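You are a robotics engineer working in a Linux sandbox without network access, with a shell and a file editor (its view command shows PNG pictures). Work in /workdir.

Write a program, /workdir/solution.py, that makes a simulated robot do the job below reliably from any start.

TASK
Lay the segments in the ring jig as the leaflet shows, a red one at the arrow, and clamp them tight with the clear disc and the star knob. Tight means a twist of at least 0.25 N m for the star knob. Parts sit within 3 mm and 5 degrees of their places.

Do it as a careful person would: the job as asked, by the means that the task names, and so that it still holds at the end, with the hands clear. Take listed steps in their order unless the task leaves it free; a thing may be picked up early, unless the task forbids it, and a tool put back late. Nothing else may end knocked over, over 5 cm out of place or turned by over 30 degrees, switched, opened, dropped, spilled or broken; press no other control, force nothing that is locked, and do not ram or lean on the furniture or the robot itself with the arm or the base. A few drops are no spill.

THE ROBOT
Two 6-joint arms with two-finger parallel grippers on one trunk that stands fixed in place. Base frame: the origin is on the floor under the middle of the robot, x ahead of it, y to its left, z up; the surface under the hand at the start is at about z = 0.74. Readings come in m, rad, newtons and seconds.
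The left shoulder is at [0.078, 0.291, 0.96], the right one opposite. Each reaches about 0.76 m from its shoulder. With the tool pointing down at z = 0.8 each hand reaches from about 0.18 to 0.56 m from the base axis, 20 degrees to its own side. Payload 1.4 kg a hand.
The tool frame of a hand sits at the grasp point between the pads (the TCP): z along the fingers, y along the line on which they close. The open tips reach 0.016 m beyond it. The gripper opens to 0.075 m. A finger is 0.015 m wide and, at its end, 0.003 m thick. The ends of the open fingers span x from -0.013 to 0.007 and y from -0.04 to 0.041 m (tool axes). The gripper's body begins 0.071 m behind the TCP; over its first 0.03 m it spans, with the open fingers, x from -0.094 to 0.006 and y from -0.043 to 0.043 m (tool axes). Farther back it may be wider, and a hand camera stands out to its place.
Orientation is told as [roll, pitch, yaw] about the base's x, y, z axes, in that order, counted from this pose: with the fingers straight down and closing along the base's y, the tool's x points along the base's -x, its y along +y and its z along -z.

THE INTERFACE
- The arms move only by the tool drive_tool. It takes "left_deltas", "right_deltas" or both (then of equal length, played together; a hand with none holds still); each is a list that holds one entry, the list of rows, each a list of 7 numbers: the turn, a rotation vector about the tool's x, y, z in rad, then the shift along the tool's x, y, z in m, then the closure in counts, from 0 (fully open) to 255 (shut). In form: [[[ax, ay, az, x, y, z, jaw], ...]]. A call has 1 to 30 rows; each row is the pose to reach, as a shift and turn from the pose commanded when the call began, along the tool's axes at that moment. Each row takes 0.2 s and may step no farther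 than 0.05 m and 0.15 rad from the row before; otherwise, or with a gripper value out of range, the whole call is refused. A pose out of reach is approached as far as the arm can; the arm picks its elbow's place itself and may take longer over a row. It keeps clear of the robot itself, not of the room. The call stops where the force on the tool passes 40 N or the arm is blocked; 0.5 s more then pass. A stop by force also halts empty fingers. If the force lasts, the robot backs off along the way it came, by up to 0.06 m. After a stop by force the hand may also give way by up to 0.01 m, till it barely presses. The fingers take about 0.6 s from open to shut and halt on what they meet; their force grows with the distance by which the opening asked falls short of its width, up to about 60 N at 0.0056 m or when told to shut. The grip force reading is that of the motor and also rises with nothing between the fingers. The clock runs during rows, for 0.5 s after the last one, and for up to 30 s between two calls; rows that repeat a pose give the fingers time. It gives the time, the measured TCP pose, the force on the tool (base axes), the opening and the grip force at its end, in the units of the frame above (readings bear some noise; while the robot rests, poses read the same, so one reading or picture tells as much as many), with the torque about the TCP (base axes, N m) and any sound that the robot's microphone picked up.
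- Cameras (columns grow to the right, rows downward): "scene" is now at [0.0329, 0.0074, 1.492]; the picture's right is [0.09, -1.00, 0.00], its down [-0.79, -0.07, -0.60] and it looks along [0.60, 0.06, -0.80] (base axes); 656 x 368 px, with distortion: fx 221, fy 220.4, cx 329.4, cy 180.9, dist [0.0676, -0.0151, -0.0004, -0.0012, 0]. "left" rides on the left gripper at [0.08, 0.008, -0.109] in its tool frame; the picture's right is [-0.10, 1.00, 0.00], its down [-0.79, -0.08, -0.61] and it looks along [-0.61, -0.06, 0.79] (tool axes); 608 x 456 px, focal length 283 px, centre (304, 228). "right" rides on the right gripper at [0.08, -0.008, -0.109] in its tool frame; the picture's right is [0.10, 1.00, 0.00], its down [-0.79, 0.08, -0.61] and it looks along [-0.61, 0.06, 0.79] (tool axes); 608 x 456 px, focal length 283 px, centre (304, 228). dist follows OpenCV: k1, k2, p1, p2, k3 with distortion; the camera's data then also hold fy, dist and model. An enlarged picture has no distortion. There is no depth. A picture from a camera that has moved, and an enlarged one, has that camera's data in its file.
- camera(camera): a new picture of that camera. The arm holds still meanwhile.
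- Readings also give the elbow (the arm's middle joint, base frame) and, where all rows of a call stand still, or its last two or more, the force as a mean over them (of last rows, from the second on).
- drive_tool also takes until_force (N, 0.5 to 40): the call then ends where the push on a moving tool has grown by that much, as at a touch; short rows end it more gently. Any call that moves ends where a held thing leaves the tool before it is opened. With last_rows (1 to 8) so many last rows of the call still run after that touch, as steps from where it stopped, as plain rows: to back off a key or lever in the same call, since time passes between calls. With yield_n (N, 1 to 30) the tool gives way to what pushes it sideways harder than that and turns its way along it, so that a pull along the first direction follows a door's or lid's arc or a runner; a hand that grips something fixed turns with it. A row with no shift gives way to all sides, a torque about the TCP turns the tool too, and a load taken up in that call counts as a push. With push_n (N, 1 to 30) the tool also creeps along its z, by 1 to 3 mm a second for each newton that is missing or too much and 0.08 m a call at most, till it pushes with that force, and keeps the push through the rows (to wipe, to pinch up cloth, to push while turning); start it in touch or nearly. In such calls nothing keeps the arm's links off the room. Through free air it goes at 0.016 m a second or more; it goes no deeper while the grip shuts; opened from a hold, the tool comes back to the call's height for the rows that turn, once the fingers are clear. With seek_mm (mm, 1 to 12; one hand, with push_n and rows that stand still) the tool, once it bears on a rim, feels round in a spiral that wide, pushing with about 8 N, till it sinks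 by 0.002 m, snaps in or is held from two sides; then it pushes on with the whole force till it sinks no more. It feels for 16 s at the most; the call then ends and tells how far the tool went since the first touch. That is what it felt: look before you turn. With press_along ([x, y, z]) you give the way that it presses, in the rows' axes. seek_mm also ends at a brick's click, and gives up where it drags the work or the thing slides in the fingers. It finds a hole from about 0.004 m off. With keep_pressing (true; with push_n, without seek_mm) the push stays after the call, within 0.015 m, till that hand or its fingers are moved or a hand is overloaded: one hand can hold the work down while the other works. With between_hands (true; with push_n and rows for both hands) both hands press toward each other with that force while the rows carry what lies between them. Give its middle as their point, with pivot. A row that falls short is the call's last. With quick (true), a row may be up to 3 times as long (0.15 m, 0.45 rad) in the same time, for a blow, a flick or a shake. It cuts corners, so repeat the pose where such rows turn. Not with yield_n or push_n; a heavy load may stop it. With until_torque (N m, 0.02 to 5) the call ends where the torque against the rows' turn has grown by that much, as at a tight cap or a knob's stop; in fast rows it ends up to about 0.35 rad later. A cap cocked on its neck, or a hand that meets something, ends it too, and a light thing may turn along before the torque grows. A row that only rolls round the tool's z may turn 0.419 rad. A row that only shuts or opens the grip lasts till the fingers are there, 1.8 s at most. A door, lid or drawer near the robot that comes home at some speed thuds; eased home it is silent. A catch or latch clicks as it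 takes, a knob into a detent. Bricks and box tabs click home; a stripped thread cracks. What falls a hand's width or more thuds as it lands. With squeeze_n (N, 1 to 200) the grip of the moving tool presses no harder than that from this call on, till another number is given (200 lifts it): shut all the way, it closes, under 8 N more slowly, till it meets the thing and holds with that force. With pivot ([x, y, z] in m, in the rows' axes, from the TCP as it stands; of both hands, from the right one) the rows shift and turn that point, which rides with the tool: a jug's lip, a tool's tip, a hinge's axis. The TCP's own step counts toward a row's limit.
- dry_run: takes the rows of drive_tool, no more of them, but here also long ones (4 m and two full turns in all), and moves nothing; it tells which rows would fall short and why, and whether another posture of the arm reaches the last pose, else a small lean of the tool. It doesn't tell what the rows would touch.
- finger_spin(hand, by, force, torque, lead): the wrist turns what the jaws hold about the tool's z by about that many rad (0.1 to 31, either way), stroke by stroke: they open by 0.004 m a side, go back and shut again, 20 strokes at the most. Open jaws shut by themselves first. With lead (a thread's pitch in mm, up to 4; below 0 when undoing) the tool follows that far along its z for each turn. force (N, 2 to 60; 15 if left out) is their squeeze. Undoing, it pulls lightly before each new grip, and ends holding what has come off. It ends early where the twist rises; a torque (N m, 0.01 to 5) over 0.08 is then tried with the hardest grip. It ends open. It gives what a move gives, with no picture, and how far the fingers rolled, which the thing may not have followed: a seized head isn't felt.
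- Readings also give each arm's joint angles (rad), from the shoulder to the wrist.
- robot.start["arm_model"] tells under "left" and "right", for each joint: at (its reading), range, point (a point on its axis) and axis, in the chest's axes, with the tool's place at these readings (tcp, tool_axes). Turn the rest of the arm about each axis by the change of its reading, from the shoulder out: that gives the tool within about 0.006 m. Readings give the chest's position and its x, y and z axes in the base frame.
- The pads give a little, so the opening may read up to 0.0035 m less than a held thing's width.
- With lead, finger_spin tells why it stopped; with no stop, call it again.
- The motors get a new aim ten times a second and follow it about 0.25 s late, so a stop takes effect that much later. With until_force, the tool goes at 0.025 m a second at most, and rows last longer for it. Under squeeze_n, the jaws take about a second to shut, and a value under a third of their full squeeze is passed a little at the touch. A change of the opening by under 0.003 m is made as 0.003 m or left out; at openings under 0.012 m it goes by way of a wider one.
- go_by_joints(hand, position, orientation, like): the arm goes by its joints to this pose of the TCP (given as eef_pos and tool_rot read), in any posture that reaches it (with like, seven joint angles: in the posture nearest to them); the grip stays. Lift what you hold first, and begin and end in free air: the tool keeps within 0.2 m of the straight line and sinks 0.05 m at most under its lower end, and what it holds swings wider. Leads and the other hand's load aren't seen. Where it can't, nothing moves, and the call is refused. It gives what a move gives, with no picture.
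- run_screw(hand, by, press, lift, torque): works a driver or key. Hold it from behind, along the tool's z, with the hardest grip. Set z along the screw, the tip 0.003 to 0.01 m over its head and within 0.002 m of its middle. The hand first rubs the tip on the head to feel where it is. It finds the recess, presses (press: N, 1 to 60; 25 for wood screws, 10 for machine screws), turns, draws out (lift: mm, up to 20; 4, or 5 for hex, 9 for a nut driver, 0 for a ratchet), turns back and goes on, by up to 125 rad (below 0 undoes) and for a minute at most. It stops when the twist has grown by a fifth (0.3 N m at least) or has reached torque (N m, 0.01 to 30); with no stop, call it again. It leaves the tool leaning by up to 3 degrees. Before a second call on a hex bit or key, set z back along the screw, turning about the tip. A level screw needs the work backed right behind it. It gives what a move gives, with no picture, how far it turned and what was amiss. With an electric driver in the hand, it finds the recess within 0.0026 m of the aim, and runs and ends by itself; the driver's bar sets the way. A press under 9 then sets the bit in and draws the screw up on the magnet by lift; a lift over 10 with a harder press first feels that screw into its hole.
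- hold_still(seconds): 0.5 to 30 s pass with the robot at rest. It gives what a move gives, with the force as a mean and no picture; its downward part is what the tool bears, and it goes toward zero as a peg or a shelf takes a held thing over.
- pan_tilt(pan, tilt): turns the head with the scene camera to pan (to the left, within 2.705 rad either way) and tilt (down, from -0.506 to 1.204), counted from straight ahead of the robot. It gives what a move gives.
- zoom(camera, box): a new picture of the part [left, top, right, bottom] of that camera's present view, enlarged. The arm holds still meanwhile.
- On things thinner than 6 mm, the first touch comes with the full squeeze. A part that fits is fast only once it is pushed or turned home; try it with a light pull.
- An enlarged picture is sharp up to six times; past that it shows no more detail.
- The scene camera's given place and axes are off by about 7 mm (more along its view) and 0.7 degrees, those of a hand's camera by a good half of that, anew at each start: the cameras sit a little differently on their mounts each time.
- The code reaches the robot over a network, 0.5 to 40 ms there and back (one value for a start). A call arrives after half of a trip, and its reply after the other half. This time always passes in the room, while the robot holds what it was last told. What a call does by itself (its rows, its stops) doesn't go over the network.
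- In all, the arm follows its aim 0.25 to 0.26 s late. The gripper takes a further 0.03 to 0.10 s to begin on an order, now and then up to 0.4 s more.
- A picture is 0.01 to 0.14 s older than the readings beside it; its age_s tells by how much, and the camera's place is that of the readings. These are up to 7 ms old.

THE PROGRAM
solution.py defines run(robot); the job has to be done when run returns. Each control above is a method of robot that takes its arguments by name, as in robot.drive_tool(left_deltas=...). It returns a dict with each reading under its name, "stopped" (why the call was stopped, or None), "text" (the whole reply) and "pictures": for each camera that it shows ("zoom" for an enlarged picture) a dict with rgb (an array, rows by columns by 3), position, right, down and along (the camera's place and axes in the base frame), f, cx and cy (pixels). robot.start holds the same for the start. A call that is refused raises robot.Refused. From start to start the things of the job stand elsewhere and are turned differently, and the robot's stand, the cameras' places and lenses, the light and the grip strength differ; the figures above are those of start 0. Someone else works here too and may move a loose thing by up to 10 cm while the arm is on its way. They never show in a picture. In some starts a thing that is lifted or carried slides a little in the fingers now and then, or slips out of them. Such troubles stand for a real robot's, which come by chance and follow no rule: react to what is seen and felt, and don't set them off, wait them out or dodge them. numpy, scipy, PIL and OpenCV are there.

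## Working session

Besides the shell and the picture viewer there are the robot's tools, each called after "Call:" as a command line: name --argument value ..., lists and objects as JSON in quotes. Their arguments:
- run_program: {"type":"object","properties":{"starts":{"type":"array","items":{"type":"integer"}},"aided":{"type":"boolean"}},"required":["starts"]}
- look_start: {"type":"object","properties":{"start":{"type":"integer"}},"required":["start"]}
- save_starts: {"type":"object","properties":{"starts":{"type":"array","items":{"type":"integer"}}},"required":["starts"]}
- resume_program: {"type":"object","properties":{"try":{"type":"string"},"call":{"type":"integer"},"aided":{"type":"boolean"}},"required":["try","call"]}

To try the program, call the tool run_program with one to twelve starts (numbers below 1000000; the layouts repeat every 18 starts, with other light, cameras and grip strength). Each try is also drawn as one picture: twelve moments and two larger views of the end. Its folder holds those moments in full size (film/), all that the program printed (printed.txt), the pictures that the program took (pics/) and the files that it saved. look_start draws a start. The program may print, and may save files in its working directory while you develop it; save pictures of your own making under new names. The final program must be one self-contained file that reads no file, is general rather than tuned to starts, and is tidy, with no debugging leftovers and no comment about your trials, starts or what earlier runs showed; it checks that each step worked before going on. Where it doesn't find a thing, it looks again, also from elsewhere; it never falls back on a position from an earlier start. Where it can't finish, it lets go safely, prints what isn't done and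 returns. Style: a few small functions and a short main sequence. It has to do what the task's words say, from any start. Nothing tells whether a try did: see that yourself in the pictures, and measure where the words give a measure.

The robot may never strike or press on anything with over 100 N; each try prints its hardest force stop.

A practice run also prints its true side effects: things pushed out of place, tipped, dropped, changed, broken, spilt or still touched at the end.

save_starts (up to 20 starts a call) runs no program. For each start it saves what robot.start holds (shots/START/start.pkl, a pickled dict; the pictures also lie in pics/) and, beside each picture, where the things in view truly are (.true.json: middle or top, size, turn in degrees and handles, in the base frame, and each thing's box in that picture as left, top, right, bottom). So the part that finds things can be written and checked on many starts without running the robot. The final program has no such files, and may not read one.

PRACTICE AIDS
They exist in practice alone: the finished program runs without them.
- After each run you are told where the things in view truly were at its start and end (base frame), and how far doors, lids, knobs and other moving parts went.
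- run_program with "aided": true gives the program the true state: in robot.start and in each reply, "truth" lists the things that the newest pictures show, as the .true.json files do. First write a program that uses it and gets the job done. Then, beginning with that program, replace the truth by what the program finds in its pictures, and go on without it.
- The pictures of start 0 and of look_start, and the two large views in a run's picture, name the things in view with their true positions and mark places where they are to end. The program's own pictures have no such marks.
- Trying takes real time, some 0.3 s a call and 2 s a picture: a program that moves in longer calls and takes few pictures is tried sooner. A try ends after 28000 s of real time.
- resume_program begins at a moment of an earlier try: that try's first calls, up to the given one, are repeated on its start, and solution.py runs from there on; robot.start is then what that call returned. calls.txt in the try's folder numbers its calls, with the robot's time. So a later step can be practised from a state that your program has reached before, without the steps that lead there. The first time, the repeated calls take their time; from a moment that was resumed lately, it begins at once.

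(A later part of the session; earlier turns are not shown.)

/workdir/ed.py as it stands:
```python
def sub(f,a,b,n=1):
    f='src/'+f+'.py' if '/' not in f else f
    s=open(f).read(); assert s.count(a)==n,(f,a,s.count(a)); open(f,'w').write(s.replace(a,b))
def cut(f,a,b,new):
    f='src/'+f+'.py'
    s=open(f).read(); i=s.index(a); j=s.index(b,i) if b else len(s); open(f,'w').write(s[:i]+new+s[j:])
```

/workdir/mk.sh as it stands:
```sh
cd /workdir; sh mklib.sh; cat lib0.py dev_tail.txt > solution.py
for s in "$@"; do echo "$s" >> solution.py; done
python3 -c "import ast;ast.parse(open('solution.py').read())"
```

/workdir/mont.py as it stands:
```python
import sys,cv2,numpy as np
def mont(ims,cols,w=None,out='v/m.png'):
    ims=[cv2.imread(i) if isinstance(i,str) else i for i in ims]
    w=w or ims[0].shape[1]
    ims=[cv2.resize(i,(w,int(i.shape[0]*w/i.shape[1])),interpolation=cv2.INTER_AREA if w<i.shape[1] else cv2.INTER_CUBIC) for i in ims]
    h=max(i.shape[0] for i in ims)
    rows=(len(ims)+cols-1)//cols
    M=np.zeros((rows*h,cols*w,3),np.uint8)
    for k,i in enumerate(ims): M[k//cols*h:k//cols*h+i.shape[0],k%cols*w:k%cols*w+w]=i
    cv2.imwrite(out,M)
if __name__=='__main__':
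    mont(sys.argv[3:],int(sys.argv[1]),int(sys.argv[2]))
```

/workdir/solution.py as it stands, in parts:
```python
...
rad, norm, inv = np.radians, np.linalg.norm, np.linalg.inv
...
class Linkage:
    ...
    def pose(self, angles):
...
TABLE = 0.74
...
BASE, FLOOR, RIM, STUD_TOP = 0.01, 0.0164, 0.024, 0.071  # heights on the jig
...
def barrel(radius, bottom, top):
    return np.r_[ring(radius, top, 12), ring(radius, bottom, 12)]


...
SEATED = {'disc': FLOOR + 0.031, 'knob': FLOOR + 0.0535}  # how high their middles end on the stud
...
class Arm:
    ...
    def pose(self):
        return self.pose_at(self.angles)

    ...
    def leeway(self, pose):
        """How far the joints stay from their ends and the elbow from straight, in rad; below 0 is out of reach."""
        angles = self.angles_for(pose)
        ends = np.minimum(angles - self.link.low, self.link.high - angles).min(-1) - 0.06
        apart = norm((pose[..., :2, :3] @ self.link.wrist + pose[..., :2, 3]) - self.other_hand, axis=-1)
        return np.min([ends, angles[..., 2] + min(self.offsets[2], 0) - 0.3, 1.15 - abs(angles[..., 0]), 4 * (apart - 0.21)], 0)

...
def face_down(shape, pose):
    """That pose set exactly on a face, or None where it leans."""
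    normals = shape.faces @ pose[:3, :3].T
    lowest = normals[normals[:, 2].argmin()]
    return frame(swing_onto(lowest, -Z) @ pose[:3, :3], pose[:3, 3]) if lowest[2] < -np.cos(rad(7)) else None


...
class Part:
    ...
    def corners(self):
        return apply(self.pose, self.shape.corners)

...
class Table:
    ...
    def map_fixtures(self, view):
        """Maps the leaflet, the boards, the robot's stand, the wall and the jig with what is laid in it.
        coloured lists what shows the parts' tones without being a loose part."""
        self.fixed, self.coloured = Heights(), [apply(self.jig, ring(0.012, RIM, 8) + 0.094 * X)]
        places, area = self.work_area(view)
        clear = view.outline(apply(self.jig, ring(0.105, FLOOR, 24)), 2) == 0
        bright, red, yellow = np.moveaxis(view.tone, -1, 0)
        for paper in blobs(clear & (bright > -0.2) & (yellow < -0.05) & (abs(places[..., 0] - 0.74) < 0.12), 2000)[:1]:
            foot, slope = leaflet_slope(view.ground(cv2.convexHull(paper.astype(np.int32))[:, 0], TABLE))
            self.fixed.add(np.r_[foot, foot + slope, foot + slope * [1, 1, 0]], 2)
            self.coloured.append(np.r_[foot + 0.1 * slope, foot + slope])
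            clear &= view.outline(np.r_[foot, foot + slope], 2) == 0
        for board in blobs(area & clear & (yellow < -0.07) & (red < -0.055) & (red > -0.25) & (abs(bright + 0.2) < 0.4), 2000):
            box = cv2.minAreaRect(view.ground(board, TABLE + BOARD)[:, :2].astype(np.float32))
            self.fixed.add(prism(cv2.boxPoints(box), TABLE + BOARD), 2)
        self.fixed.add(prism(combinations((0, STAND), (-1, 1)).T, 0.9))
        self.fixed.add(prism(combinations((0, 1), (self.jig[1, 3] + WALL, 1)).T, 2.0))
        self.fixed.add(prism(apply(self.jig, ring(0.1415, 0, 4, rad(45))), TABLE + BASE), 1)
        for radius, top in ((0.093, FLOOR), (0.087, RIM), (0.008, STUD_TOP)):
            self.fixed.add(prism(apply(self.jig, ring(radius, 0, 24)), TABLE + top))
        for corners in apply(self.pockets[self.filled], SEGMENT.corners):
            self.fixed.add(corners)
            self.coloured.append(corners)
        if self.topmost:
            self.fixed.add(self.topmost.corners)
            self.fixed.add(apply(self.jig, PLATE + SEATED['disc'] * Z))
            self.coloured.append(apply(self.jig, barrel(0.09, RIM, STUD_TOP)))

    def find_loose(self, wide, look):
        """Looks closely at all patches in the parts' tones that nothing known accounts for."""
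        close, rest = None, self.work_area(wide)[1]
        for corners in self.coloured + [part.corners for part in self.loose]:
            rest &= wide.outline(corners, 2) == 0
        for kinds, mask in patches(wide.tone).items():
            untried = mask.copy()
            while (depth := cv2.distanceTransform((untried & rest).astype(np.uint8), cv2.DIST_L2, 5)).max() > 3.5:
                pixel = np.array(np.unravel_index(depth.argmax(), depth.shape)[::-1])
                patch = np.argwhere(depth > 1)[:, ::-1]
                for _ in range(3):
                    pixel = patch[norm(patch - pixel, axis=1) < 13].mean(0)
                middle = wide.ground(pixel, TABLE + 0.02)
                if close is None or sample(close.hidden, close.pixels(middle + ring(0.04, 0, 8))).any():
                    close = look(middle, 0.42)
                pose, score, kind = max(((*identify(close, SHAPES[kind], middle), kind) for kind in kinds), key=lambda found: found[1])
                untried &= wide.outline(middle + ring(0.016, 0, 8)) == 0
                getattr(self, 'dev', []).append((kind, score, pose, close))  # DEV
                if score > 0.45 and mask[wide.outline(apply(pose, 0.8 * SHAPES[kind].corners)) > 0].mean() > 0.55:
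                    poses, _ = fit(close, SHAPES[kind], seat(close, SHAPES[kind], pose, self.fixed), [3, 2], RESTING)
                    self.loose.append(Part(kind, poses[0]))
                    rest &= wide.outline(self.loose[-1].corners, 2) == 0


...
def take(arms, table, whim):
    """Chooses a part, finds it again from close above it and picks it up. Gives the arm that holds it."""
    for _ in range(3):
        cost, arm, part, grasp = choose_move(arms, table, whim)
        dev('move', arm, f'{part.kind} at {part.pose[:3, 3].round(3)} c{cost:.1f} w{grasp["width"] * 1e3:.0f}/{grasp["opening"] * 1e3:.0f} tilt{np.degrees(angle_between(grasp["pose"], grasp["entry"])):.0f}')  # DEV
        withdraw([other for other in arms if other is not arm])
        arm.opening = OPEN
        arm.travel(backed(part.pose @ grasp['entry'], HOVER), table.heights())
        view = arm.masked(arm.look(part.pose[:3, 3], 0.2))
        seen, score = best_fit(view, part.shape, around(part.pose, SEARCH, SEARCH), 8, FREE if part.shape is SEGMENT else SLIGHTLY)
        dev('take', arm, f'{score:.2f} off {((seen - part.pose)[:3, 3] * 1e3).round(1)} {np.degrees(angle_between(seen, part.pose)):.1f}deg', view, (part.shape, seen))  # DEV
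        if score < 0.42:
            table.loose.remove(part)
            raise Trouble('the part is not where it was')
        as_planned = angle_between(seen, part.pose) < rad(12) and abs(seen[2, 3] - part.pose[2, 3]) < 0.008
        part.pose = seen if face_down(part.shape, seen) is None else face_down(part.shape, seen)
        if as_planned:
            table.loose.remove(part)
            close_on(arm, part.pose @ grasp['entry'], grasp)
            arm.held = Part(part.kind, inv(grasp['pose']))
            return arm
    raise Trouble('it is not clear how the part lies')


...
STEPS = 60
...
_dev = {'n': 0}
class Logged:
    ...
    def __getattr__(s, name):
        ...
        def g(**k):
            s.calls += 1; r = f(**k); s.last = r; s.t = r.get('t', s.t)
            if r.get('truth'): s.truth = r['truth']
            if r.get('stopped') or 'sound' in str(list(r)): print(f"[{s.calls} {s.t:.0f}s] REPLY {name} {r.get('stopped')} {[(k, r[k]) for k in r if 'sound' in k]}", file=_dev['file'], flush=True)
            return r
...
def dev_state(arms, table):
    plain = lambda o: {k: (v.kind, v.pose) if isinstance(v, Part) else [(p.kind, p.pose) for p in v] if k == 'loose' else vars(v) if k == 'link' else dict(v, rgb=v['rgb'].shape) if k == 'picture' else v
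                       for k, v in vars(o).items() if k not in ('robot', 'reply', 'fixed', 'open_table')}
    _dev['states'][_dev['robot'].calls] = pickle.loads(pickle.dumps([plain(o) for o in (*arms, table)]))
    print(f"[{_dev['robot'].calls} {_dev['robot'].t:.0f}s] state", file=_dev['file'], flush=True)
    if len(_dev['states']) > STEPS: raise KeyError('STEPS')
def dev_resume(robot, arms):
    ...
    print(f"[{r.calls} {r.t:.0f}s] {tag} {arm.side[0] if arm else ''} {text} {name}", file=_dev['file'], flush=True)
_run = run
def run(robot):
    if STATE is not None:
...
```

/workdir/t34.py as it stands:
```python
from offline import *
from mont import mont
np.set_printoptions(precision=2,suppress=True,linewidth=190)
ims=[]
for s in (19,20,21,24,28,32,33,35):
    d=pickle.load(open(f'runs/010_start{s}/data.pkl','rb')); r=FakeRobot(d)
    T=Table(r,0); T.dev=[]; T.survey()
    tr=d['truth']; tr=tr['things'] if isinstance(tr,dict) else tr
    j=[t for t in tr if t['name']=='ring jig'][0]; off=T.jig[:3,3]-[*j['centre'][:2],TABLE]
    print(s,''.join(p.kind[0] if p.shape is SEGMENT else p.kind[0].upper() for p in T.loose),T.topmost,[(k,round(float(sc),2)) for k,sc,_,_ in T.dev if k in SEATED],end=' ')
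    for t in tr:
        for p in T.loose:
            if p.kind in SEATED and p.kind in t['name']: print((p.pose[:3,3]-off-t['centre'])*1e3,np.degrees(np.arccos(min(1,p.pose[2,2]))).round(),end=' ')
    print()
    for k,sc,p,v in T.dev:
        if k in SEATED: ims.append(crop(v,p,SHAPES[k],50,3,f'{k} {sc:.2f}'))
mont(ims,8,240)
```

```bash
cd /workdir; python3 - <<'E'
from ed import *
sub('f_table',"if lowest[2] < -np.cos(rad(7)) else None","if lowest[2] < -np.cos(rad(11)) else None")
sub('i_act',"""        if as_planned:
""","""        if as_planned and arm.leeway(part.pose @ grasp['entry']) > -0.05:
""")
sub('f_table',"""            self.coloured.append(corners)
""","""            if self.due not in SEATED:
                self.coloured.append(corners)
""")
sub('f_table',"barrel(0.09, RIM, STUD_TOP)","barrel(0.021, SEATED['disc'] - 0.005, self.topmost.corners[:, 2].max() - TABLE)")
sub('f_table',"            untried = mask.copy()\n","            untried = mask & (self.due not in SEATED or self.due in kinds)\n")
s=open('dev_tail.txt').read()
s=s.replace("""            s.calls += 1; r = f(**k); s.last = r;""","""            if name == 'drive_tool' and _dev.get('slip') is not None:
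                key = [x for x in k if 'deltas' in x][0]; rows = k[key][0]
                if rows[0][6] < 255: _dev['slip'] = None
                elif len(rows) > _dev['slip']:
                    n = _dev['slip']; _dev['slip'] = None
                    f(**{key: [rows[:n] + [r[:6] + [_dev['jaw']] for r in rows[n:n + 2]]]}); s.calls += 2
                    r = f(**{key: [[[0] * 6 + [_dev['jaw']]] * 2]})
                    print(f"[{s.calls} {s.t:.0f}s] FORCED row {n}/{len(rows)} at {np.round(r[key[:-7] + '_eef_pos'], 3)}", file=_dev['file'], flush=True)
                    return dict(r, stopped='the held thing left the tool')
                else: _dev['slip'] -= len(rows)
            s.calls += 1; r = f(**k); s.last = r;""")
s=s.replace("_run = run\n","""FORCE = None
_take = take
def take(*a):
    arm = _take(*a); kind = arm.held.kind
    if FORCE:
        n = _dev.setdefault('taken', collections.Counter()); n[kind] += 1
        rng = np.random.default_rng(int(abs(arm.pose[0, 3]) * 1e9) + _dev['robot'].calls)
        if rng.random() < (FORCE[0] if kind not in SEATED else FORCE[1] * (n[kind] <= FORCE[2])):
            _dev['slip'] = int(rng.integers(0, 34)); _dev['jaw'] = 40 if kind in SEATED else 80
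    return arm
_run = run
""")
s=s.replace("""    if len(_dev['states']) > STEPS""","""    _dev['slip'] = None
    if len(_dev['states']) > STEPS""")
open('dev_tail.txt','w').write(s)
E
sed -i 's/if len(_dev\[.states.\]) > STEPS/if len(_dev["states"]) > STEPS/' dev_tail.txt; sh mk.sh "FORCE=(0.25,1.0,2)" "STEPS=70"; python3 t34.py | cut -c1-60; tail -5 solution.py
```

```text
19 DKrrrdddpppppp None [('disc', 0.7), ('knob', 0.75)] [ 3.6
20 KDrrrdddpppppp None [('knob', 0.71), ('disc', 0.68)] [-1.
21 KDrrrdddpppppp None [('knob', 0.75), ('disc', 0.7)] [ 0.5
24 KDrrrdddpppppp None [('knob', 0.71), ('disc', 0.67)] [ 1.
28 DKrrrdddpppppp None [('disc', 0.68), ('knob', 0.71)] [ 0.
32 KDrrrdddpppppp None [('knob', 0.74), ('disc', 0.68)] [ 3.
33 DKrrrdddpppppp None [('disc', 0.7), ('knob', 0.77)] [ 3.3
35 DKrrrdddpppppp None [('disc', 0.69), ('knob', 0.72)] [ 3.
    except Exception:
        print(traceback.format_exc()[-900:])
    pickle.dump({'LOG': LOG, 'views': _dev['views'], 'states': _dev['states']}, open('dev.pkl', 'wb'))
FORCE=(0.25,1.0,2)
STEPS=70
```

Call:
run_program --starts '[54,61,55,56,57,60,64,65,66,68,69,71]' --aided true

```text
start 54: the program ran to its end; ended at 1748 s after 1186 calls; force stops 0; side effects: sr knob on the floor; picture: runs/028_start54/film.png
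truly, at the start (base frame, m): ring jig middle [0.48, -0.14, 0.775], turned -90.0 degrees; red wood segment middle [0.494, 0.09, 0.768], turned -95.0 degrees; pale wood segment middle [0.426, 0.217, 0.768], turned -85.0 degrees; dark wood segment middle [0.554, 0.171, 0.768], turned -62.0 degrees; pale wood segment middle [0.333, -0.001, 0.75], turned -112.0 degrees; red wood segment middle [0.356, 0.158, 0.754], turned -115.0 degrees; pale wood segment middle [0.56, 0.091, 0.768], turned -95.0 degrees; dark wood segment middle [0.492, 0.218, 0.768], turned -85.0 degrees; pale wood segment middle [0.494, 0.026, 0.768], turned -89.0 degrees; red wood segment middle [0.567, -0.004, 0.768], turned -15.0 degrees; pale wood segment middle [0.493, 0.154, 0.768], turned -92.0 degrees; dark wood segment middle [0.428, 0.089, 0.768], turned -95.0 degrees; pale wood segment middle [0.545, 0.242, 0.768], turned 117.0 degrees; press disc middle [0.505, -0.493, 0.769], turned 1.0 degrees; star knob middle [0.471, -0.346, 0.769], turned -97.0 degrees; segment board middle [0.493, 0.122, 0.749], turned -89.0 degrees
truly, at the end (base frame, m): ring jig middle [0.48, -0.14, 0.775], turned -90.0 degrees; red wood segment middle [0.512, -0.086, 0.766], turned -30.0 degrees; pale wood segment middle [0.425, -0.109, 0.766], turned 60.0 degrees; dark wood segment middle [0.543, -0.14, 0.766], turned -90.0 degrees; pale wood segment middle [0.425, -0.172, 0.766], turned 120.0 degrees; red wood segment middle [0.512, -0.195, 0.766], turned 30.0 degrees; pale wood segment middle [0.535, -0.108, 0.766], turned -60.0 degrees; dark wood segment middle [0.448, -0.086, 0.766], turned 30.0 degrees; pale wood segment middle [0.48, -0.077, 0.766], turned 1.0 degrees; red wood segment middle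 [0.417, -0.141, 0.766], turned -90.0 degrees; pale wood segment middle [0.48, -0.203, 0.766], turned 178.0 degrees; dark wood segment middle [0.448, -0.194, 0.766], turned 150.0 degrees; pale wood segment middle [0.535, -0.172, 0.766], turned -120.0 degrees; press disc middle [0.48, -0.14, 0.787], turned -107.0 degrees; segment board middle [0.493, 0.122, 0.749], turned -89.0 degrees
Trying again: the right arm stopped: the part slipped out of its fingers
Trying again: the right arm stopped: the part slipped out of its fingers
Trying again: the right arm stopped: the part slipped out of its fingers
Trying again: the right arm stopped: the part slipped out of its fingers
Trying again: the right arm stopped: the part slipped out of its fingers
Trying again: the left arm stopped: the part slipped out of its fingers
Trying again: the right arm stopped: the part slipped out of its fingers
Trying again: the right arm stopped: the part slipped out of its fingers
Trying again: the part is not where it was
Trying again: the right arm stopped: the part slipped out of its fingers
Trying again: no knob part can be taken
Trying again: the part is not where it was
Trying again: no knob part can be taken
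Trying again: no knob part can be taken
Trying again: no knob part can be taken
Trying again: no knob part can be taken
Trying again: no knob part can be taken
Trying again: no knob part can be taken
Trying again: no knob part can be taken
Trying again: no knob part can be taken
Trying again: no knob part can be taken
Not done: the knob is not on the stud.

start 61: the program ran to its end; ended at 1388 s after 993 calls; force stops 0; side effects: none; picture: runs/028_start61/film.png
truly, at the start (base frame, m): ring jig middle [0.48, -0.09, 0.775], turned -90.0 degrees; red wood segment middle [0.49, 0.138, 0.768], turned -96.0 degrees; pale wood segment middle [0.424, 0.266, 0.768], turned -86.0 degrees; dark wood segment middle [0.556, 0.202, 0.768], turned -90.0 degrees; pale wood segment middle [0.424, 0.074, 0.768], turned -83.0 degrees; red wood segment middle [0.424, 0.202, 0.768], turned -93.0 degrees; pale wood segment middle [0.556, 0.138, 0.768], turned -96.0 degrees; dark wood segment middle [0.49, 0.266, 0.768], turned -86.0 degrees; pale wood segment middle [0.49, 0.074, 0.768], turned -90.0 degrees; red wood segment middle [0.57, 0.06, 0.768], turned 83.0 degrees; pale wood segment middle [0.49, 0.202, 0.768], turned -93.0 degrees; dark wood segment middle [0.424, 0.138, 0.768], turned -96.0 degrees; pale wood segment middle [0.556, 0.266, 0.768], turned -86.0 degrees; press disc middle [0.432, -0.445, 0.769], turned -122.0 degrees; star knob middle [0.401, -0.292, 0.769], turned -117.0 degrees; segment board middle [0.49, 0.17, 0.749], turned -90.0 degrees
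truly, at the end (base frame, m): ring jig middle [0.48, -0.09, 0.775], turned -90.0 degrees; red wood segment middle [0.511, -0.035, 0.766], turned -30.0 degrees; pale wood segment middle [0.425, -0.059, 0.766], turned 60.0 degrees; dark wood segment middle [0.543, -0.09, 0.766], turned -90.0 degrees; pale wood segment middle [0.48, -0.153, 0.766], turned -180.0 degrees; red wood segment middle [0.417, -0.09, 0.766], turned 91.0 degrees; pale wood segment middle [0.425, -0.122, 0.766], turned 119.0 degrees; dark wood segment middle [0.448, -0.036, 0.766], turned 30.0 degrees; pale wood segment middle [0.48, -0.027, 0.766], turned 0.0 degrees; red wood segment middle [0.511, -0.145, 0.766], turned -151.0 degrees; pale wood segment middle [0.535, -0.121, 0.766], turned 60.0 degrees; dark wood segment middle [0.449, -0.145, 0.766], turned 149.0 degrees; pale wood segment middle [0.535, -0.058, 0.766], turned -60.0 degrees; press disc middle [0.48, -0.089, 0.787], turned 109.0 degrees; star knob middle [0.426, -0.225, 0.751], turned -122.0 degrees; segment board middle [0.49, 0.17, 0.749], turned -90.0 degrees
Trying again: the left arm stopped: the part slipped out of its fingers
Trying again: the right arm stopped: the part slipped out of its fingers
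Trying again: the left arm stopped: the part slipped out of its fingers
Trying again: the right arm stopped: the part slipped out of its fingers
Trying again: the left arm stopped: the part slipped out of its fingers
Trying again: the right arm stopped: the part slipped out of its fingers
Trying again: the right arm stopped: the part slipped out of its fingers
Trying again: the right arm stopped: the part slipped out of its fingers
Trying again: the part is not where it was
Trying again: the part is not where it was
Trying again: the part is not where it was
Trying again: the part is not where it was
Trying again: the part is not where it was
Trying again: the part is not where it was
Trying again: no knob part can be taken
Trying again: the part is not where it was
Trying again: the part is not where it was
Trying again: the part is not where it was
Trying again: the part is not where it was
Not done: the knob is not on the stud.

start 55: the program ran to its end; ended at 1481 s after 1076 calls; force stops 0; side effects: none; picture: runs/028_start55/film.png
truly, at the start (base frame, m): ring jig middle [0.48, -0.24, 0.775], turned -90.0 degrees; red wood segment middle [0.49, -0.012, 0.768], turned -96.0 degrees; pale wood segment middle [0.363, 0.1, 0.755], turned 106.0 degrees; dark wood segment middle [0.617, 0.038, 0.754], turned 83.0 degrees; pale wood segment middle [0.366, -0.054, 0.75], turned -8.0 degrees; red wood segment middle [0.424, 0.052, 0.768], turned -93.0 degrees; pale wood segment middle [0.583, -0.019, 0.768], turned 18.0 degrees; dark wood segment middle [0.471, 0.173, 0.754], turned -158.0 degrees; pale wood segment middle [0.511, -0.074, 0.768], turned -1.0 degrees; red wood segment middle [0.582, -0.079, 0.768], turned -170.0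 degrees; pale wood segment middle [0.49, 0.052, 0.768], turned -93.0 degrees; dark wood segment middle [0.424, -0.012, 0.768], turned -96.0 degrees; pale wood segment middle [0.576, 0.16, 0.763], turned 45.0 degrees; press disc middle [0.456, -0.584, 0.769], turned -132.0 degrees; star knob middle [0.487, -0.432, 0.769], turned -180.0 degrees; segment board middle [0.49, 0.02, 0.749], turned -90.0 degrees
truly, at the end (base frame, m): ring jig middle [0.48, -0.24, 0.775], turned -90.0 degrees; red wood segment middle [0.416, -0.24, 0.766], turned 90.0 degrees; pale wood segment middle [0.535, -0.272, 0.766], turned -120.0 degrees; dark wood segment middle [0.543, -0.24, 0.766], turned 90.0 degrees; pale wood segment middle [0.425, -0.209, 0.766], turned 60.0 degrees; red wood segment middle [0.512, -0.295, 0.766], turned -150.0 degrees; pale wood segment middle [0.535, -0.209, 0.766], turned -60.0 degrees; dark wood segment middle [0.448, -0.186, 0.766], turned -150.0 degrees; pale wood segment middle [0.48, -0.177, 0.766], turned 0.0 degrees; red wood segment middle [0.511, -0.185, 0.766], turned -30.0 degrees; pale wood segment middle [0.425, -0.272, 0.766], turned -60.0 degrees; dark wood segment middle [0.448, -0.295, 0.766], turned 150.0 degrees; pale wood segment middle [0.48, -0.304, 0.766], turned 0.0 degrees; press disc middle [0.48, -0.241, 0.787], turned -82.0 degrees; star knob middle [0.48, -0.24, 0.809], turned 176.0 degrees
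Trying again: the right arm stopped: the part slipped out of its fingers
Trying again: the fingers did not close on the part
Trying again: the right arm stopped: the part slipped out of its fingers
Trying again: the right arm stopped: the part slipped out of its fingers
Trying again: the right arm stopped: the part slipped out of its fingers
Trying again: the right arm stopped: the part slipped out of its fingers
Trying again: the right arm stopped: the part slipped out of its fingers
Done: the ring is laid and clamped.

start 56: the program ran to its end; ended at 1747 s after 1235 calls; force stops 0; side effects: none; picture: runs/028_start56/film.png
truly, at the start (base frame, m): ring jig middle [0.48, -0.14, 0.775], turned -90.0 degrees; red wood segment middle [0.497, 0.106, 0.768], turned 80.0 degrees; pale wood segment middle [0.393, 0.261, 0.763], turned -49.0 degrees; dark wood segment middle [0.565, 0.17, 0.768], turned -125.0 degrees; pale wood segment middle [0.334, -0.015, 0.75], turned 156.0 degrees; red wood segment middle [0.421, 0.156, 0.768], turned -90.0 degrees; pale wood segment middle [0.557, 0.099, 0.768], turned -93.0 degrees; dark wood segment middle [0.494, 0.327, 0.75], turned -20.0 degrees; pale wood segment middle [0.471, 0.045, 0.768], turned -34.0 degrees; red wood segment middle [0.56, 0.035, 0.768], turned -80.0 degrees; pale wood segment middle [0.473, 0.165, 0.768], turned -111.0 degrees; dark wood segment middle [0.346, 0.075, 0.75], turned 90.0 degrees; pale wood segment middle [0.548, 0.252, 0.768], turned 119.0 degrees; press disc middle [0.533, -0.472, 0.769], turned 91.0 degrees; star knob middle [0.45, -0.325, 0.769], turned -91.0 degrees; segment board middle [0.489, 0.127, 0.749], turned -87.0 degrees
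truly, at the end (base frame, m): ring jig middle [0.48, -0.14, 0.775], turned -90.0 degrees; red wood segment middle [0.417, -0.14, 0.766], turned 89.0 degrees; pale wood segment middle [0.426, -0.109, 0.766], turned 61.0 degrees; dark wood segment middle [0.449, -0.085, 0.766], turned 30.0 degrees; pale wood segment middle [0.425, -0.172, 0.766], turned 120.0 degrees; red wood segment middle [0.511, -0.085, 0.766], turned -30.0 degrees; pale wood segment middle [0.48, -0.077, 0.766], turned 0.0 degrees; dark wood segment middle [0.448, -0.195, 0.766], turned -30.0 degrees; pale wood segment middle [0.48, -0.203, 0.766], turned 180.0 degrees; red wood segment middle [0.511, -0.195, 0.766], turned -150.0 degrees; pale wood segment middle [0.535, -0.172, 0.766], turned -120.0 degrees; dark wood segment middle [0.543, -0.141, 0.766], turned 90.0 degrees; pale wood segment middle [0.535, -0.109, 0.766], turned -60.0 degrees; press disc middle [0.481, -0.141, 0.787], turned 22.0 degrees; star knob middle [0.48, -0.14, 0.809], turned -82.0 degrees; press board middle [0.488, -0.421, 0.753], turned -91.0 degrees
Trying again: the left arm stopped: the part slipped out of its fingers
Trying again: the right arm stopped: the part slipped out of its fingers
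Trying again: the right arm stopped: the part slipped out of its fingers
Trying again: the left arm stopped: the part slipped out of its fingers
Trying again: the left arm stopped: the part slipped out of its fingers
Trying again: the left arm stopped: the part slipped out of its fingers
Trying again: the part is not where it was
Trying again: the fingers did not close on the part
Trying again: it is not clear how the part lies
Trying again: the right arm stopped: the part slipped out of its fingers
Trying again: the right arm stopped: the part slipped out of its fingers
Trying again: the right arm stopped: the part slipped out of its fingers
Trying again: the right arm stopped: the part slipped out of its fingers
Done: the ring is laid and clamped.

start 57: the program ran to its end; ended at 1704 s after 1289 calls; force stops 0; side effects: none; picture: runs/028_start57/film.png
truly, at the start (base frame, m): ring jig middle [0.48, -0.19, 0.775], turned -90.0 degrees; red wood segment middle [0.474, 0.027, 0.768], turned -9.0 degrees; pale wood segment middle [0.424, 0.235, 0.754], turned 164.0 degrees; dark wood segment middle [0.58, 0.144, 0.768], turned -161.0 degrees; pale wood segment middle [0.424, -0.026, 0.768], turned -83.0 degrees; red wood segment middle [0.424, 0.102, 0.768], turned -93.0 degrees; pale wood segment middle [0.543, 0.061, 0.768], turned 175.0 degrees; dark wood segment middle [0.479, 0.221, 0.754], turned -170.0 degrees; pale wood segment middle [0.49, -0.026, 0.768], turned -90.0 degrees; red wood segment middle [0.556, -0.026, 0.768], turned -83.0 degrees; pale wood segment middle [0.49, 0.102, 0.768], turned -93.0 degrees; dark wood segment middle [0.424, 0.038, 0.768], turned -96.0 degrees; pale wood segment middle [0.58, 0.238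, 0.755], turned -16.0 degrees; press disc middle [0.477, -0.547, 0.769], turned -165.0 degrees; star knob middle [0.424, -0.393, 0.769], turned -56.0 degrees; segment board middle [0.49, 0.07, 0.749], turned -90.0 degrees
truly, at the end (base frame, m): ring jig middle [0.48, -0.19, 0.775], turned -90.0 degrees; red wood segment middle [0.417, -0.19, 0.766], turned 91.0 degrees; pale wood segment middle [0.535, -0.222, 0.766], turned 60.0 degrees; dark wood segment middle [0.448, -0.136, 0.766], turned 30.0 degrees; pale wood segment middle [0.425, -0.159, 0.766], turned 60.0 degrees; red wood segment middle [0.511, -0.244, 0.766], turned -150.0 degrees; pale wood segment middle [0.48, -0.253, 0.766], turned -180.0 degrees; dark wood segment middle [0.543, -0.19, 0.766], turned -90.0 degrees; pale wood segment middle [0.425, -0.222, 0.766], turned 120.0 degrees; red wood segment middle [0.511, -0.135, 0.766], turned -30.0 degrees; pale wood segment middle [0.48, -0.127, 0.766], turned 0.0 degrees; dark wood segment middle [0.448, -0.245, 0.766], turned 150.0 degrees; pale wood segment middle [0.534, -0.159, 0.766], turned 120.0 degrees; press disc middle [0.48, -0.19, 0.787], turned 65.0 degrees; star knob middle [0.358, -0.391, 0.761], turned -5.0 degrees
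Trying again: the part is not where it was
Trying again: the right arm stopped: the part slipped out of its fingers
Trying again: the right arm stopped: the part slipped out of its fingers
Trying again: the right arm stopped: the part slipped out of its fingers
Trying again: no knob part can be taken
Trying again: the part is not where it was
Trying again: the part is not where it was
Trying again: the part is not where it was
Trying again: the part is not where it was
Trying again: the part is not where it was
Trying again: the part is not where it was
Trying again: the part is not where it was
Trying again: the part is not where it was
Trying again: the part is not where it was
Trying again: the part is not where it was
Not done: the knob is not on the stud.

start 60: the program ran to its end; ended at 296 s after 238 calls; force stops 0; side effects: none; picture: runs/028_start60/film.png
truly, at the start (base frame, m): ring jig middle [0.464, -0.203, 0.775], turned 88.0 degrees; red wood segment middle [0.497, 0.035, 0.768], turned -99.0 degrees; pale wood segment middle [0.414, 0.182, 0.768], turned 27.0 degrees; dark wood segment middle [0.629, 0.107, 0.754], turned 88.0 degrees; pale wood segment middle [0.348, -0.048, 0.75], turned -8.0 degrees; red wood segment middle [0.376, 0.148, 0.755], turned 63.0 degrees; pale wood segment middle [0.591, 0.03, 0.768], turned -173.0 degrees; dark wood segment middle [0.503, 0.163, 0.768], turned -89.0 degrees; pale wood segment middle [0.494, -0.029, 0.768], turned -93.0 degrees; red wood segment middle [0.56, -0.032, 0.768], turned -86.0 degrees; pale wood segment middle [0.5, 0.099, 0.768], turned -96.0 degrees; dark wood segment middle [0.418, 0.044, 0.768], turned -18.0 degrees; pale wood segment middle [0.563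, 0.233, 0.754], turned 162.0 degrees; press disc middle [0.52, -0.504, 0.769], turned -166.0 degrees; star knob middle [0.408, -0.351, 0.769], turned -5.0 degrees; segment board middle [0.498, 0.067, 0.749], turned -93.0 degrees
truly, at the end (base frame, m): ring jig middle [0.464, -0.203, 0.775], turned 88.0 degrees; red wood segment middle [0.429, -0.257, 0.77], turned 149.0 degrees; pale wood segment middle [0.414, 0.182, 0.768], turned 27.0 degrees; dark wood segment middle [0.629, 0.107, 0.754], turned 88.0 degrees; pale wood segment middle [0.348, -0.048, 0.75], turned -8.0 degrees; red wood segment middle [0.194, 0.143, 0.75], turned 149.0 degrees; pale wood segment middle [0.591, 0.03, 0.768], turned -173.0 degrees; dark wood segment middle [0.503, 0.163, 0.768], turned -89.0 degrees; pale wood segment middle [0.494, -0.029, 0.768], turned -93.0 degrees; red wood segment middle [0.527, -0.205, 0.766], turned -92.0 degrees; pale wood segment middle [0.5, 0.099, 0.768], turned -96.0 degrees; dark wood segment middle [0.418, 0.044, 0.768], turned -18.0 degrees; pale wood segment middle [0.563, 0.233, 0.754], turned 162.0 degrees; press disc middle [0.52, -0.504, 0.769], turned -166.0 degrees; star knob middle [0.408, -0.351, 0.769], turned -5.0 degrees
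Trying again: the right arm stopped: the part slipped out of its fingers
Trying again: the left arm stopped: the part slipped out of its fingers
Trying again: the part is not where it was
Trying again: the left arm stopped: left hand out of reach, approached as far as the arm can
Trying again: the left arm stopped: left hand out of reach, approached as far as the arm can
Trying again: the left arm stopped: left hand out of reach, approached as far as the arm can
Trying again: the left arm stopped: left hand out of reach, approached as far as the arm can
Trying again: the left arm stopped: left hand out of reach, approached as far as the arm can
Trying again: the left arm stopped: left hand out of reach, approached as far as the arm can
Trying again: the left arm stopped: left hand out of reach, approached as far as the arm can
Trying again: the left arm stopped: left hand out of reach, approached as far as the arm can
Trying again: the left arm stopped: left hand out of reach, approached as far as the arm can
Trying again: the left arm stopped: left hand out of reach, approached as far as the arm can
Not done: 10 segments, the disc and the knob are not in place.

start 64: the program ran to its end; ended at 1326 s after 995 calls; force stops 0; side effects: none; picture: runs/028_start64/film.png
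truly, at the start (base frame, m): ring jig middle [0.48, -0.09, 0.775], turned -90.0 degrees; red wood segment middle [0.49, 0.138, 0.768], turned -96.0 degrees; pale wood segment middle [0.424, 0.266, 0.768], turned -86.0 degrees; dark wood segment middle [0.556, 0.202, 0.768], turned -90.0 degrees; pale wood segment middle [0.424, 0.074, 0.768], turned -83.0 degrees; red wood segment middle [0.424, 0.202, 0.768], turned -93.0 degrees; pale wood segment middle [0.556, 0.138, 0.768], turned -96.0 degrees; dark wood segment middle [0.489, 0.284, 0.768], turned 143.0 degrees; pale wood segment middle [0.5, 0.079, 0.768], turned 155.0 degrees; red wood segment middle [0.615, 0.037, 0.755], turned -124.0 degrees; pale wood segment middle [0.49, 0.202, 0.768], turned -93.0 degrees; dark wood segment middle [0.352, 0.147, 0.755], turned 56.0 degrees; pale wood segment middle [0.581, 0.293, 0.768], turned 28.0 degrees; press disc middle [0.447, -0.42, 0.769], turned -135.0 degrees; star knob middle [0.447, -0.263, 0.769], turned -90.0 degrees; segment board middle [0.49, 0.17, 0.749], turned -90.0 degrees
truly, at the end (base frame, m): ring jig middle [0.48, -0.09, 0.775], turned -90.0 degrees; red wood segment middle [0.512, -0.036, 0.766], turned -30.0 degrees; pale wood segment middle [0.425, -0.058, 0.766], turned 60.0 degrees; dark wood segment middle [0.449, -0.145, 0.766], turned 150.0 degrees; pale wood segment middle [0.48, -0.153, 0.766], turned -180.0 degrees; red wood segment middle [0.417, -0.09, 0.766], turned 90.0 degrees; pale wood segment middle [0.534, -0.059, 0.766], turned -60.0 degrees; dark wood segment middle [0.448, -0.035, 0.766], turned 30.0 degrees; pale wood segment middle [0.425, -0.121, 0.766], turned 120.0 degrees; red wood segment middle [0.512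, -0.145, 0.766], turned 30.0 degrees; pale wood segment middle [0.535, -0.122, 0.766], turned -120.0 degrees; dark wood segment middle [0.543, -0.09, 0.766], turned 90.0 degrees; pale wood segment middle [0.48, -0.027, 0.766], turned 0.0 degrees; press disc middle [0.481, -0.089, 0.787], turned 168.0 degrees; star knob middle [0.48, -0.09, 0.809], turned -139.0 degrees; segment board middle [0.49, 0.17, 0.749], turned -90.0 degrees
Trying again: the right arm stopped: the part slipped out of its fingers
Trying again: the right arm stopped: the part slipped out of its fingers
Trying again: the right arm stopped: the part slipped out of its fingers
Trying again: the right arm stopped: the part slipped out of its fingers
Done: the ring is laid and clamped.

start 65: the program ran to its end; ended at 1311 s after 944 calls; force stops 0; side effects: none; picture: runs/028_start65/film.png
truly, at the start (base frame, m): ring jig middle [0.48, -0.04, 0.775], turned -90.0 degrees; red wood segment middle [0.498, 0.195, 0.768], turned -98.0 degrees; pale wood segment middle [0.423, 0.341, 0.768], turned -165.0 degrees; dark wood segment middle [0.566, 0.256, 0.768], turned -92.0 degrees; pale wood segment middle [0.363, 0.103, 0.75], turned 6.0 degrees; red wood segment middle [0.434, 0.261, 0.768], turned -95.0 degrees; pale wood segment middle [0.583, 0.196, 0.768], turned -86.0 degrees; dark wood segment middle [0.505, 0.385, 0.755], turned 5.0 degrees; pale wood segment middle [0.495, 0.131, 0.768], turned -92.0 degrees; red wood segment middle [0.547, 0.103, 0.768], turned -14.0 degrees; pale wood segment middle [0.514, 0.251, 0.768], turned 167.0 degrees; dark wood segment middle [0.432, 0.197, 0.768], turned -98.0 degrees; pale wood segment middle [0.569, 0.32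, 0.768], turned -88.0 degrees; press disc middle [0.498, -0.336, 0.769], turned -85.0 degrees; star knob middle [0.421, -0.189, 0.769], turned -112.0 degrees; segment board middle [0.499, 0.227, 0.749], turned -92.0 degrees
truly, at the end (base frame, m): ring jig middle [0.48, -0.04, 0.775], turned -90.0 degrees; red wood segment middle [0.512, -0.095, 0.766], turned -150.0 degrees; pale wood segment middle [0.425, -0.072, 0.766], turned 120.0 degrees; dark wood segment middle [0.448, -0.095, 0.766], turned 150.0 degrees; pale wood segment middle [0.425, -0.008, 0.766], turned 60.0 degrees; red wood segment middle [0.417, -0.04, 0.766], turned 90.0 degrees; pale wood segment middle [0.535, -0.009, 0.766], turned -60.0 degrees; dark wood segment middle [0.543, -0.041, 0.766], turned -90.0 degrees; pale wood segment middle [0.48, 0.023, 0.766], turned 0.0 degrees; red wood segment middle [0.511, 0.014, 0.766], turned -30.0 degrees; pale wood segment middle [0.48, -0.104, 0.766], turned 180.0 degrees; dark wood segment middle [0.448, 0.015, 0.766], turned 30.0 degrees; pale wood segment middle [0.534, -0.072, 0.766], turned -120.0 degrees; press disc middle [0.48, -0.04, 0.787], turned -33.0 degrees; star knob middle [0.409, -0.144, 0.761], turned 0.0 degrees; segment board middle [0.499, 0.227, 0.749], turned -92.0 degrees
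Trying again: the left arm stopped: the part slipped out of its fingers
Trying again: the right arm stopped: the part slipped out of its fingers
Trying again: the left arm stopped: the part slipped out of its fingers
Trying again: the right arm stopped: the part slipped out of its fingers
Trying again: the fingers did not close on the part
Trying again: the right arm stopped: the part slipped out of its fingers
Trying again: the right arm stopped: the part slipped out of its fingers
Trying again: the part is not where it was
Trying again: the part is not where it was
Trying again: the part is not where it was
Trying again: no knob part can be taken
Trying again: the part is not where it was
Trying again: no knob part can be taken
Trying again: no knob part can be taken
Trying again: no knob part can be taken
Not done: the knob is not on the stud.

start 66: the program ran to its end; ended at 1148 s after 869 calls; force stops 0; side effects: none; picture: runs/028_start66/film.png
truly, at the start (base frame, m): ring jig middle [0.512, -0.231, 0.775], turned 0.0 degrees; red wood segment middle [0.505, 0.025, 0.768], turned -100.0 degrees; pale wood segment middle [0.504, 0.215, 0.754], turned 137.0 degrees; dark wood segment middle [0.633, 0.056, 0.754], turned 66.0 degrees; pale wood segment middle [0.348, -0.056, 0.75], turned -141.0 degrees; red wood segment middle [0.361, 0.108, 0.75], turned -156.0 degrees; pale wood segment middle [0.6, 0.013, 0.768], turned -164.0 degrees; dark wood segment middle [0.54, 0.154, 0.768], turned -68.0 degrees; pale wood segment middle [0.49, -0.052, 0.768], turned -29.0 degrees; red wood segment middle [0.593, -0.063, 0.768], turned -53.0 degrees; pale wood segment middle [0.545, 0.091, 0.768], turned 161.0 degrees; dark wood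 segment middle [0.439, 0.03, 0.768], turned -100.0 degrees; pale wood segment middle [0.607, 0.15, 0.768], turned -33.0 degrees; press disc middle [0.48, -0.556, 0.769], turned -20.0 degrees; star knob middle [0.455, -0.42, 0.769], turned -89.0 degrees; segment board middle [0.508, 0.057, 0.749], turned -94.0 degrees
truly, at the end (base frame, m): ring jig middle [0.507, -0.232, 0.775], turned -2.0 degrees; red wood segment middle [0.505, -0.295, 0.766], turned 178.0 degrees; pale wood segment middle [0.57, -0.234, 0.766], turned 88.0 degrees; dark wood segment middle [0.561, -0.265, 0.766], turned 58.0 degrees; pale wood segment middle [0.474, -0.286, 0.766], turned 148.0 degrees; red wood segment middle [0.563, -0.202, 0.766], turned -62.0 degrees; pale wood segment middle [0.537, -0.287, 0.766], turned -151.0 degrees; dark wood segment middle [0.509, -0.169, 0.766], turned -2.0 degrees; pale wood segment middle [0.444, -0.231, 0.766], turned 88.0 degrees; red wood segment middle [0.453, -0.198, 0.766], turned -121.0 degrees; pale wood segment middle [0.477, -0.176, 0.766], turned 29.0 degrees; dark wood segment middle [0.451, -0.262, 0.766], turned 118.0 degrees; pale wood segment middle [0.54, -0.178, 0.766], turned -31.0 degrees; press disc middle [0.506, -0.231, 0.787], turned 9.0 degrees; star knob middle [0.454, -0.419, 0.777], turned -109.0 degrees
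Trying again: the right arm stopped: the part slipped out of its fingers
Trying again: the right arm stopped: the part slipped out of its fingers
Trying again: the right arm stopped: stopped in row 4 (right hand): the held thing left the tool; the commanded pose is now the measured one
Trying again: the left arm stopped: the part slipped out of its fingers
Trying again: the right arm stopped: the part slipped out of its fingers
Trying again: the right arm stopped: the part slipped out of its fingers
Trying again: the right arm stopped: the part slipped out of its fingers
Trying again: the fingers did not close on the part
Trying again: the left arm stopped: the part slipped out of its fingers
Trying again: the left arm stopped: the part slipped out of its fingers
Trying again: the right arm stopped: the part slipped out of its fingers
Trying again: the right arm stopped: the part slipped out of its fingers
Trying again: no knob part can be taken
Trying again: no knob part can be taken
Trying again: no knob part can be taken
Trying again: no knob part can be taken
Trying again: no knob part can be taken
Trying again: no knob part can be taken
Trying again: no knob part can be taken
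Trying again: no knob part can be taken
Trying again: no knob part can be taken
Trying again: no knob part can be taken
Trying again: no knob part can be taken
Not done: the knob is not on the stud.

start 68: the program ran to its end; ended at 227 s after 189 calls; force stops 0; side effects: none; picture: runs/028_start68/film.png
truly, at the start (base frame, m): ring jig middle [0.48, -0.24, 0.775], turned -90.0 degrees; red wood segment middle [0.483, -0.014, 0.768], turned -98.0 degrees; pale wood segment middle [0.422, 0.116, 0.768], turned -88.0 degrees; dark wood segment middle [0.551, 0.047, 0.768], turned -92.0 degrees; pale wood segment middle [0.359, -0.105, 0.754], turned -80.0 degrees; red wood segment middle [0.365, 0.081, 0.754], turned -104.0 degrees; pale wood segment middle [0.624, -0.038, 0.758], turned -107.0 degrees; dark wood segment middle [0.512, 0.122, 0.768], turned 72.0 degrees; pale wood segment middle [0.463, -0.079, 0.768], turned 76.0 degrees; red wood segment middle [0.546, -0.081, 0.768], turned -85.0 degrees; pale wood segment middle [0.486, 0.05, 0.768], turned -95.0 degrees; dark wood segment middle [0.437, 0.003, 0.768], turned 96.0 degrees; pale wood segment middle [0.578, 0.163, 0.755], turned -107.0 degrees; press disc middle [0.495, -0.544, 0.769], turned -89.0 degrees; star knob middle [0.415, -0.387, 0.769], turned 61.0 degrees; segment board middle [0.484, 0.018, 0.749], turned -92.0 degrees
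truly, at the end (base frame, m): ring jig middle [0.48, -0.24, 0.775], turned -90.0 degrees; red wood segment middle [0.512, -0.295, 0.766], turned -150.0 degrees; pale wood segment middle [0.422, 0.116, 0.768], turned -88.0 degrees; dark wood segment middle [0.551, 0.047, 0.768], turned -92.0 degrees; pale wood segment middle [0.359, -0.105, 0.754], turned -80.0 degrees; red wood segment middle [0.364, 0.051, 0.75], turned -108.0 degrees; pale wood segment middle [0.624, -0.038, 0.758], turned -107.0 degrees; dark wood segment middle [0.512, 0.122, 0.768], turned 72.0 degrees; pale wood segment middle [0.463, -0.079, 0.768], turned 76.0 degrees; red wood segment middle [0.416, -0.24, 0.766], turned 90.0 degrees; pale wood segment middle [0.486, 0.05, 0.768], turned -95.0 degrees; dark wood segment middle [0.437, 0.003, 0.768], turned 96.0 degrees; pale wood segment middle [0.578, 0.163, 0.755], turned -107.0 degrees; press disc middle [0.495, -0.544, 0.769], turned -89.0 degrees; star knob middle [0.415, -0.387, 0.769], turned 61.0 degrees
Trying again: the left arm stopped: the part slipped out of its fingers
Trying again: no red part can be taken
Trying again: no red part can be taken
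Trying again: no red part can be taken
Trying again: no red part can be taken
Trying again: no red part can be taken
Trying again: no red part can be taken
Trying again: no red part can be taken
Trying again: no red part can be taken
Trying again: no red part can be taken
Trying again: no red part can be taken
Trying again: no red part can be taken
Not done: 10 segments, the disc and the knob are not in place.

start 69: the program ran to its end; ended at 2010 s after 1325 calls; force stops 0; side effects: none; picture: runs/028_start69/film.png
truly, at the start (base frame, m): ring jig middle [0.48, -0.14, 0.775], turned -90.0 degrees; red wood segment middle [0.488, 0.082, 0.768], turned -99.0 degrees; pale wood segment middle [0.361, 0.233, 0.755], turned -78.0 degrees; dark wood segment middle [0.582, 0.129, 0.768], turned -67.0 degrees; pale wood segment middle [0.326, 0.014, 0.75], turned -105.0 degrees; red wood segment middle [0.358, 0.127, 0.755], turned 90.0 degrees; pale wood segment middle [0.563, 0.073, 0.768], turned -26.0 degrees; dark wood segment middle [0.493, 0.21, 0.768], turned -89.0 degrees; pale wood segment middle [0.485, 0.018, 0.768], turned -93.0 degrees; red wood segment middle [0.551, 0.015, 0.768], turned -86.0 degrees; pale wood segment middle [0.49, 0.146, 0.768], turned -96.0 degrees; dark wood segment middle [0.422, 0.085, 0.768], turned -99.0 degrees; pale wood segment middle [0.584, 0.221, 0.768], turned -31.0 degrees; press disc middle [0.436, -0.472, 0.769], turned -96.0 degrees; star knob middle [0.487, -0.3, 0.769], turned 110.0 degrees; segment board middle [0.489, 0.114, 0.749], turned -93.0 degrees
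truly, at the end (base frame, m): ring jig middle [0.48, -0.14, 0.775], turned -90.0 degrees; red wood segment middle [0.512, -0.085, 0.766], turned -30.0 degrees; pale wood segment middle [0.535, -0.171, 0.766], turned 60.0 degrees; dark wood segment middle [0.543, -0.14, 0.766], turned -90.0 degrees; pale wood segment middle [0.425, -0.172, 0.766], turned 121.0 degrees; red wood segment middle [0.417, -0.14, 0.766], turned 91.0 degrees; pale wood segment middle [0.535, -0.109, 0.766], turned -59.0 degrees; dark wood segment middle [0.448, -0.085, 0.766], turned 30.0 degrees; pale wood segment middle [0.48, -0.203, 0.766], turned -180.0 degrees; red wood segment middle [0.512, -0.195, 0.766], turned -150.0 degrees; pale wood segment middle [0.425, -0.109, 0.766], turned 61.0 degrees; dark wood segment middle [0.448, -0.194, 0.766], turned 150.0 degrees; pale wood segment middle [0.48, -0.077, 0.766], turned 0.0 degrees; press disc middle [0.48, -0.14, 0.787], turned 78.0 degrees; star knob middle [0.61, -0.265, 0.751], turned 82.0 degrees; segment board middle [0.489, 0.114, 0.749], turned -93.0 degrees
Trying again: the part is not where it was
Trying again: the right arm stopped: the part slipped out of its fingers
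Trying again: the right arm stopped: the part slipped out of its fingers
Trying again: the left arm stopped: the part slipped out of its fingers
Trying again: the right arm stopped: the part slipped out of its fingers
Trying again: the right arm stopped: the part slipped out of its fingers
Trying again: the right arm stopped: the part slipped out of its fingers
Trying again: no knob part can be taken
Trying again: no knob part can be taken
Trying again: no knob part can be taken
Trying again: no knob part can be taken
Trying again: no knob part can be taken
Trying again: no knob part can be taken
Trying again: no knob part can be taken
Trying again: no knob part can be taken
Trying again: no knob part can be taken
Trying again: no knob part can be taken
Trying again: no knob part can be taken
Not done: the knob is not on the stud.

start 71: the program ran to its end; ended at 1482 s after 1012 calls; force stops 0; side effects: none; picture: runs/028_start71/film.png
truly, at the start (base frame, m): ring jig middle [0.48, -0.14, 0.775], turned -90.0 degrees; red wood segment middle [0.496, 0.107, 0.768], turned -91.0 degrees; pale wood segment middle [0.429, 0.263, 0.768], turned -130.0 degrees; dark wood segment middle [0.612, 0.196, 0.754], turned 77.0 degrees; pale wood segment middle [0.424, 0.006, 0.768], turned -158.0 degrees; red wood segment middle [0.425, 0.165, 0.768], turned -88.0 degrees; pale wood segment middle [0.587, 0.121, 0.768], turned 39.0 degrees; dark wood segment middle [0.485, 0.234, 0.768], turned -81.0 degrees; pale wood segment middle [0.535, 0.019, 0.768], turned 147.0 degrees; red wood segment middle [0.593, 0.05, 0.768], turned -73.0 degrees; pale wood segment middle [0.49, 0.17, 0.768], turned -88.0 degrees; dark wood segment middle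 [0.376, 0.086, 0.755], turned -84.0 degrees; pale wood segment middle [0.559, 0.27, 0.768], turned -37.0 degrees; press disc middle [0.455, -0.5, 0.769], turned -27.0 degrees; star knob middle [0.474, -0.342, 0.769], turned -95.0 degrees; segment board middle [0.493, 0.139, 0.749], turned -85.0 degrees
truly, at the end (base frame, m): ring jig middle [0.48, -0.14, 0.775], turned -90.0 degrees; red wood segment middle [0.511, -0.086, 0.766], turned -30.0 degrees; pale wood segment middle [0.426, -0.171, 0.766], turned 121.0 degrees; dark wood segment middle [0.449, -0.194, 0.766], turned -30.0 degrees; pale wood segment middle [0.48, -0.203, 0.766], turned -180.0 degrees; red wood segment middle [0.417, -0.14, 0.766], turned 90.0 degrees; pale wood segment middle [0.535, -0.108, 0.766], turned -60.0 degrees; dark wood segment middle [0.449, -0.085, 0.766], turned 30.0 degrees; pale wood segment middle [0.535, -0.172, 0.766], turned -120.0 degrees; red wood segment middle [0.512, -0.194, 0.766], turned -150.0 degrees; pale wood segment middle [0.426, -0.109, 0.766], turned 60.0 degrees; dark wood segment middle [0.543, -0.14, 0.766], turned -90.0 degrees; pale wood segment middle [0.48, -0.078, 0.766], turned 0.0 degrees; press disc middle [0.433, -0.258, 0.773], turned 180.0 degrees; star knob middle [0.46, -0.371, 0.769], turned -90.0 degrees; segment board middle [0.495, 0.138, 0.749], turned -85.0 degrees
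Trying again: the left arm stopped: the part slipped out of its fingers
Trying again: the right arm stopped: the part slipped out of its fingers
Trying again: the right arm stopped: the part slipped out of its fingers
Trying again: the right arm stopped: the part slipped out of its fingers
Trying again: the part is not where it was
Trying again: the part is not where it was
Trying again: the part is not where it was
Trying again: the part is not where it was
Trying again: the part is not where it was
Trying again: the fingers did not close on the part
Trying again: the fingers did not close on the part
Trying again: the fingers did not close on the part
Trying again: the part is not where it was
Trying again: the part is not where it was
Trying again: the part is not where it was
Not done: 1 segments, the disc and the knob are not in place.
```

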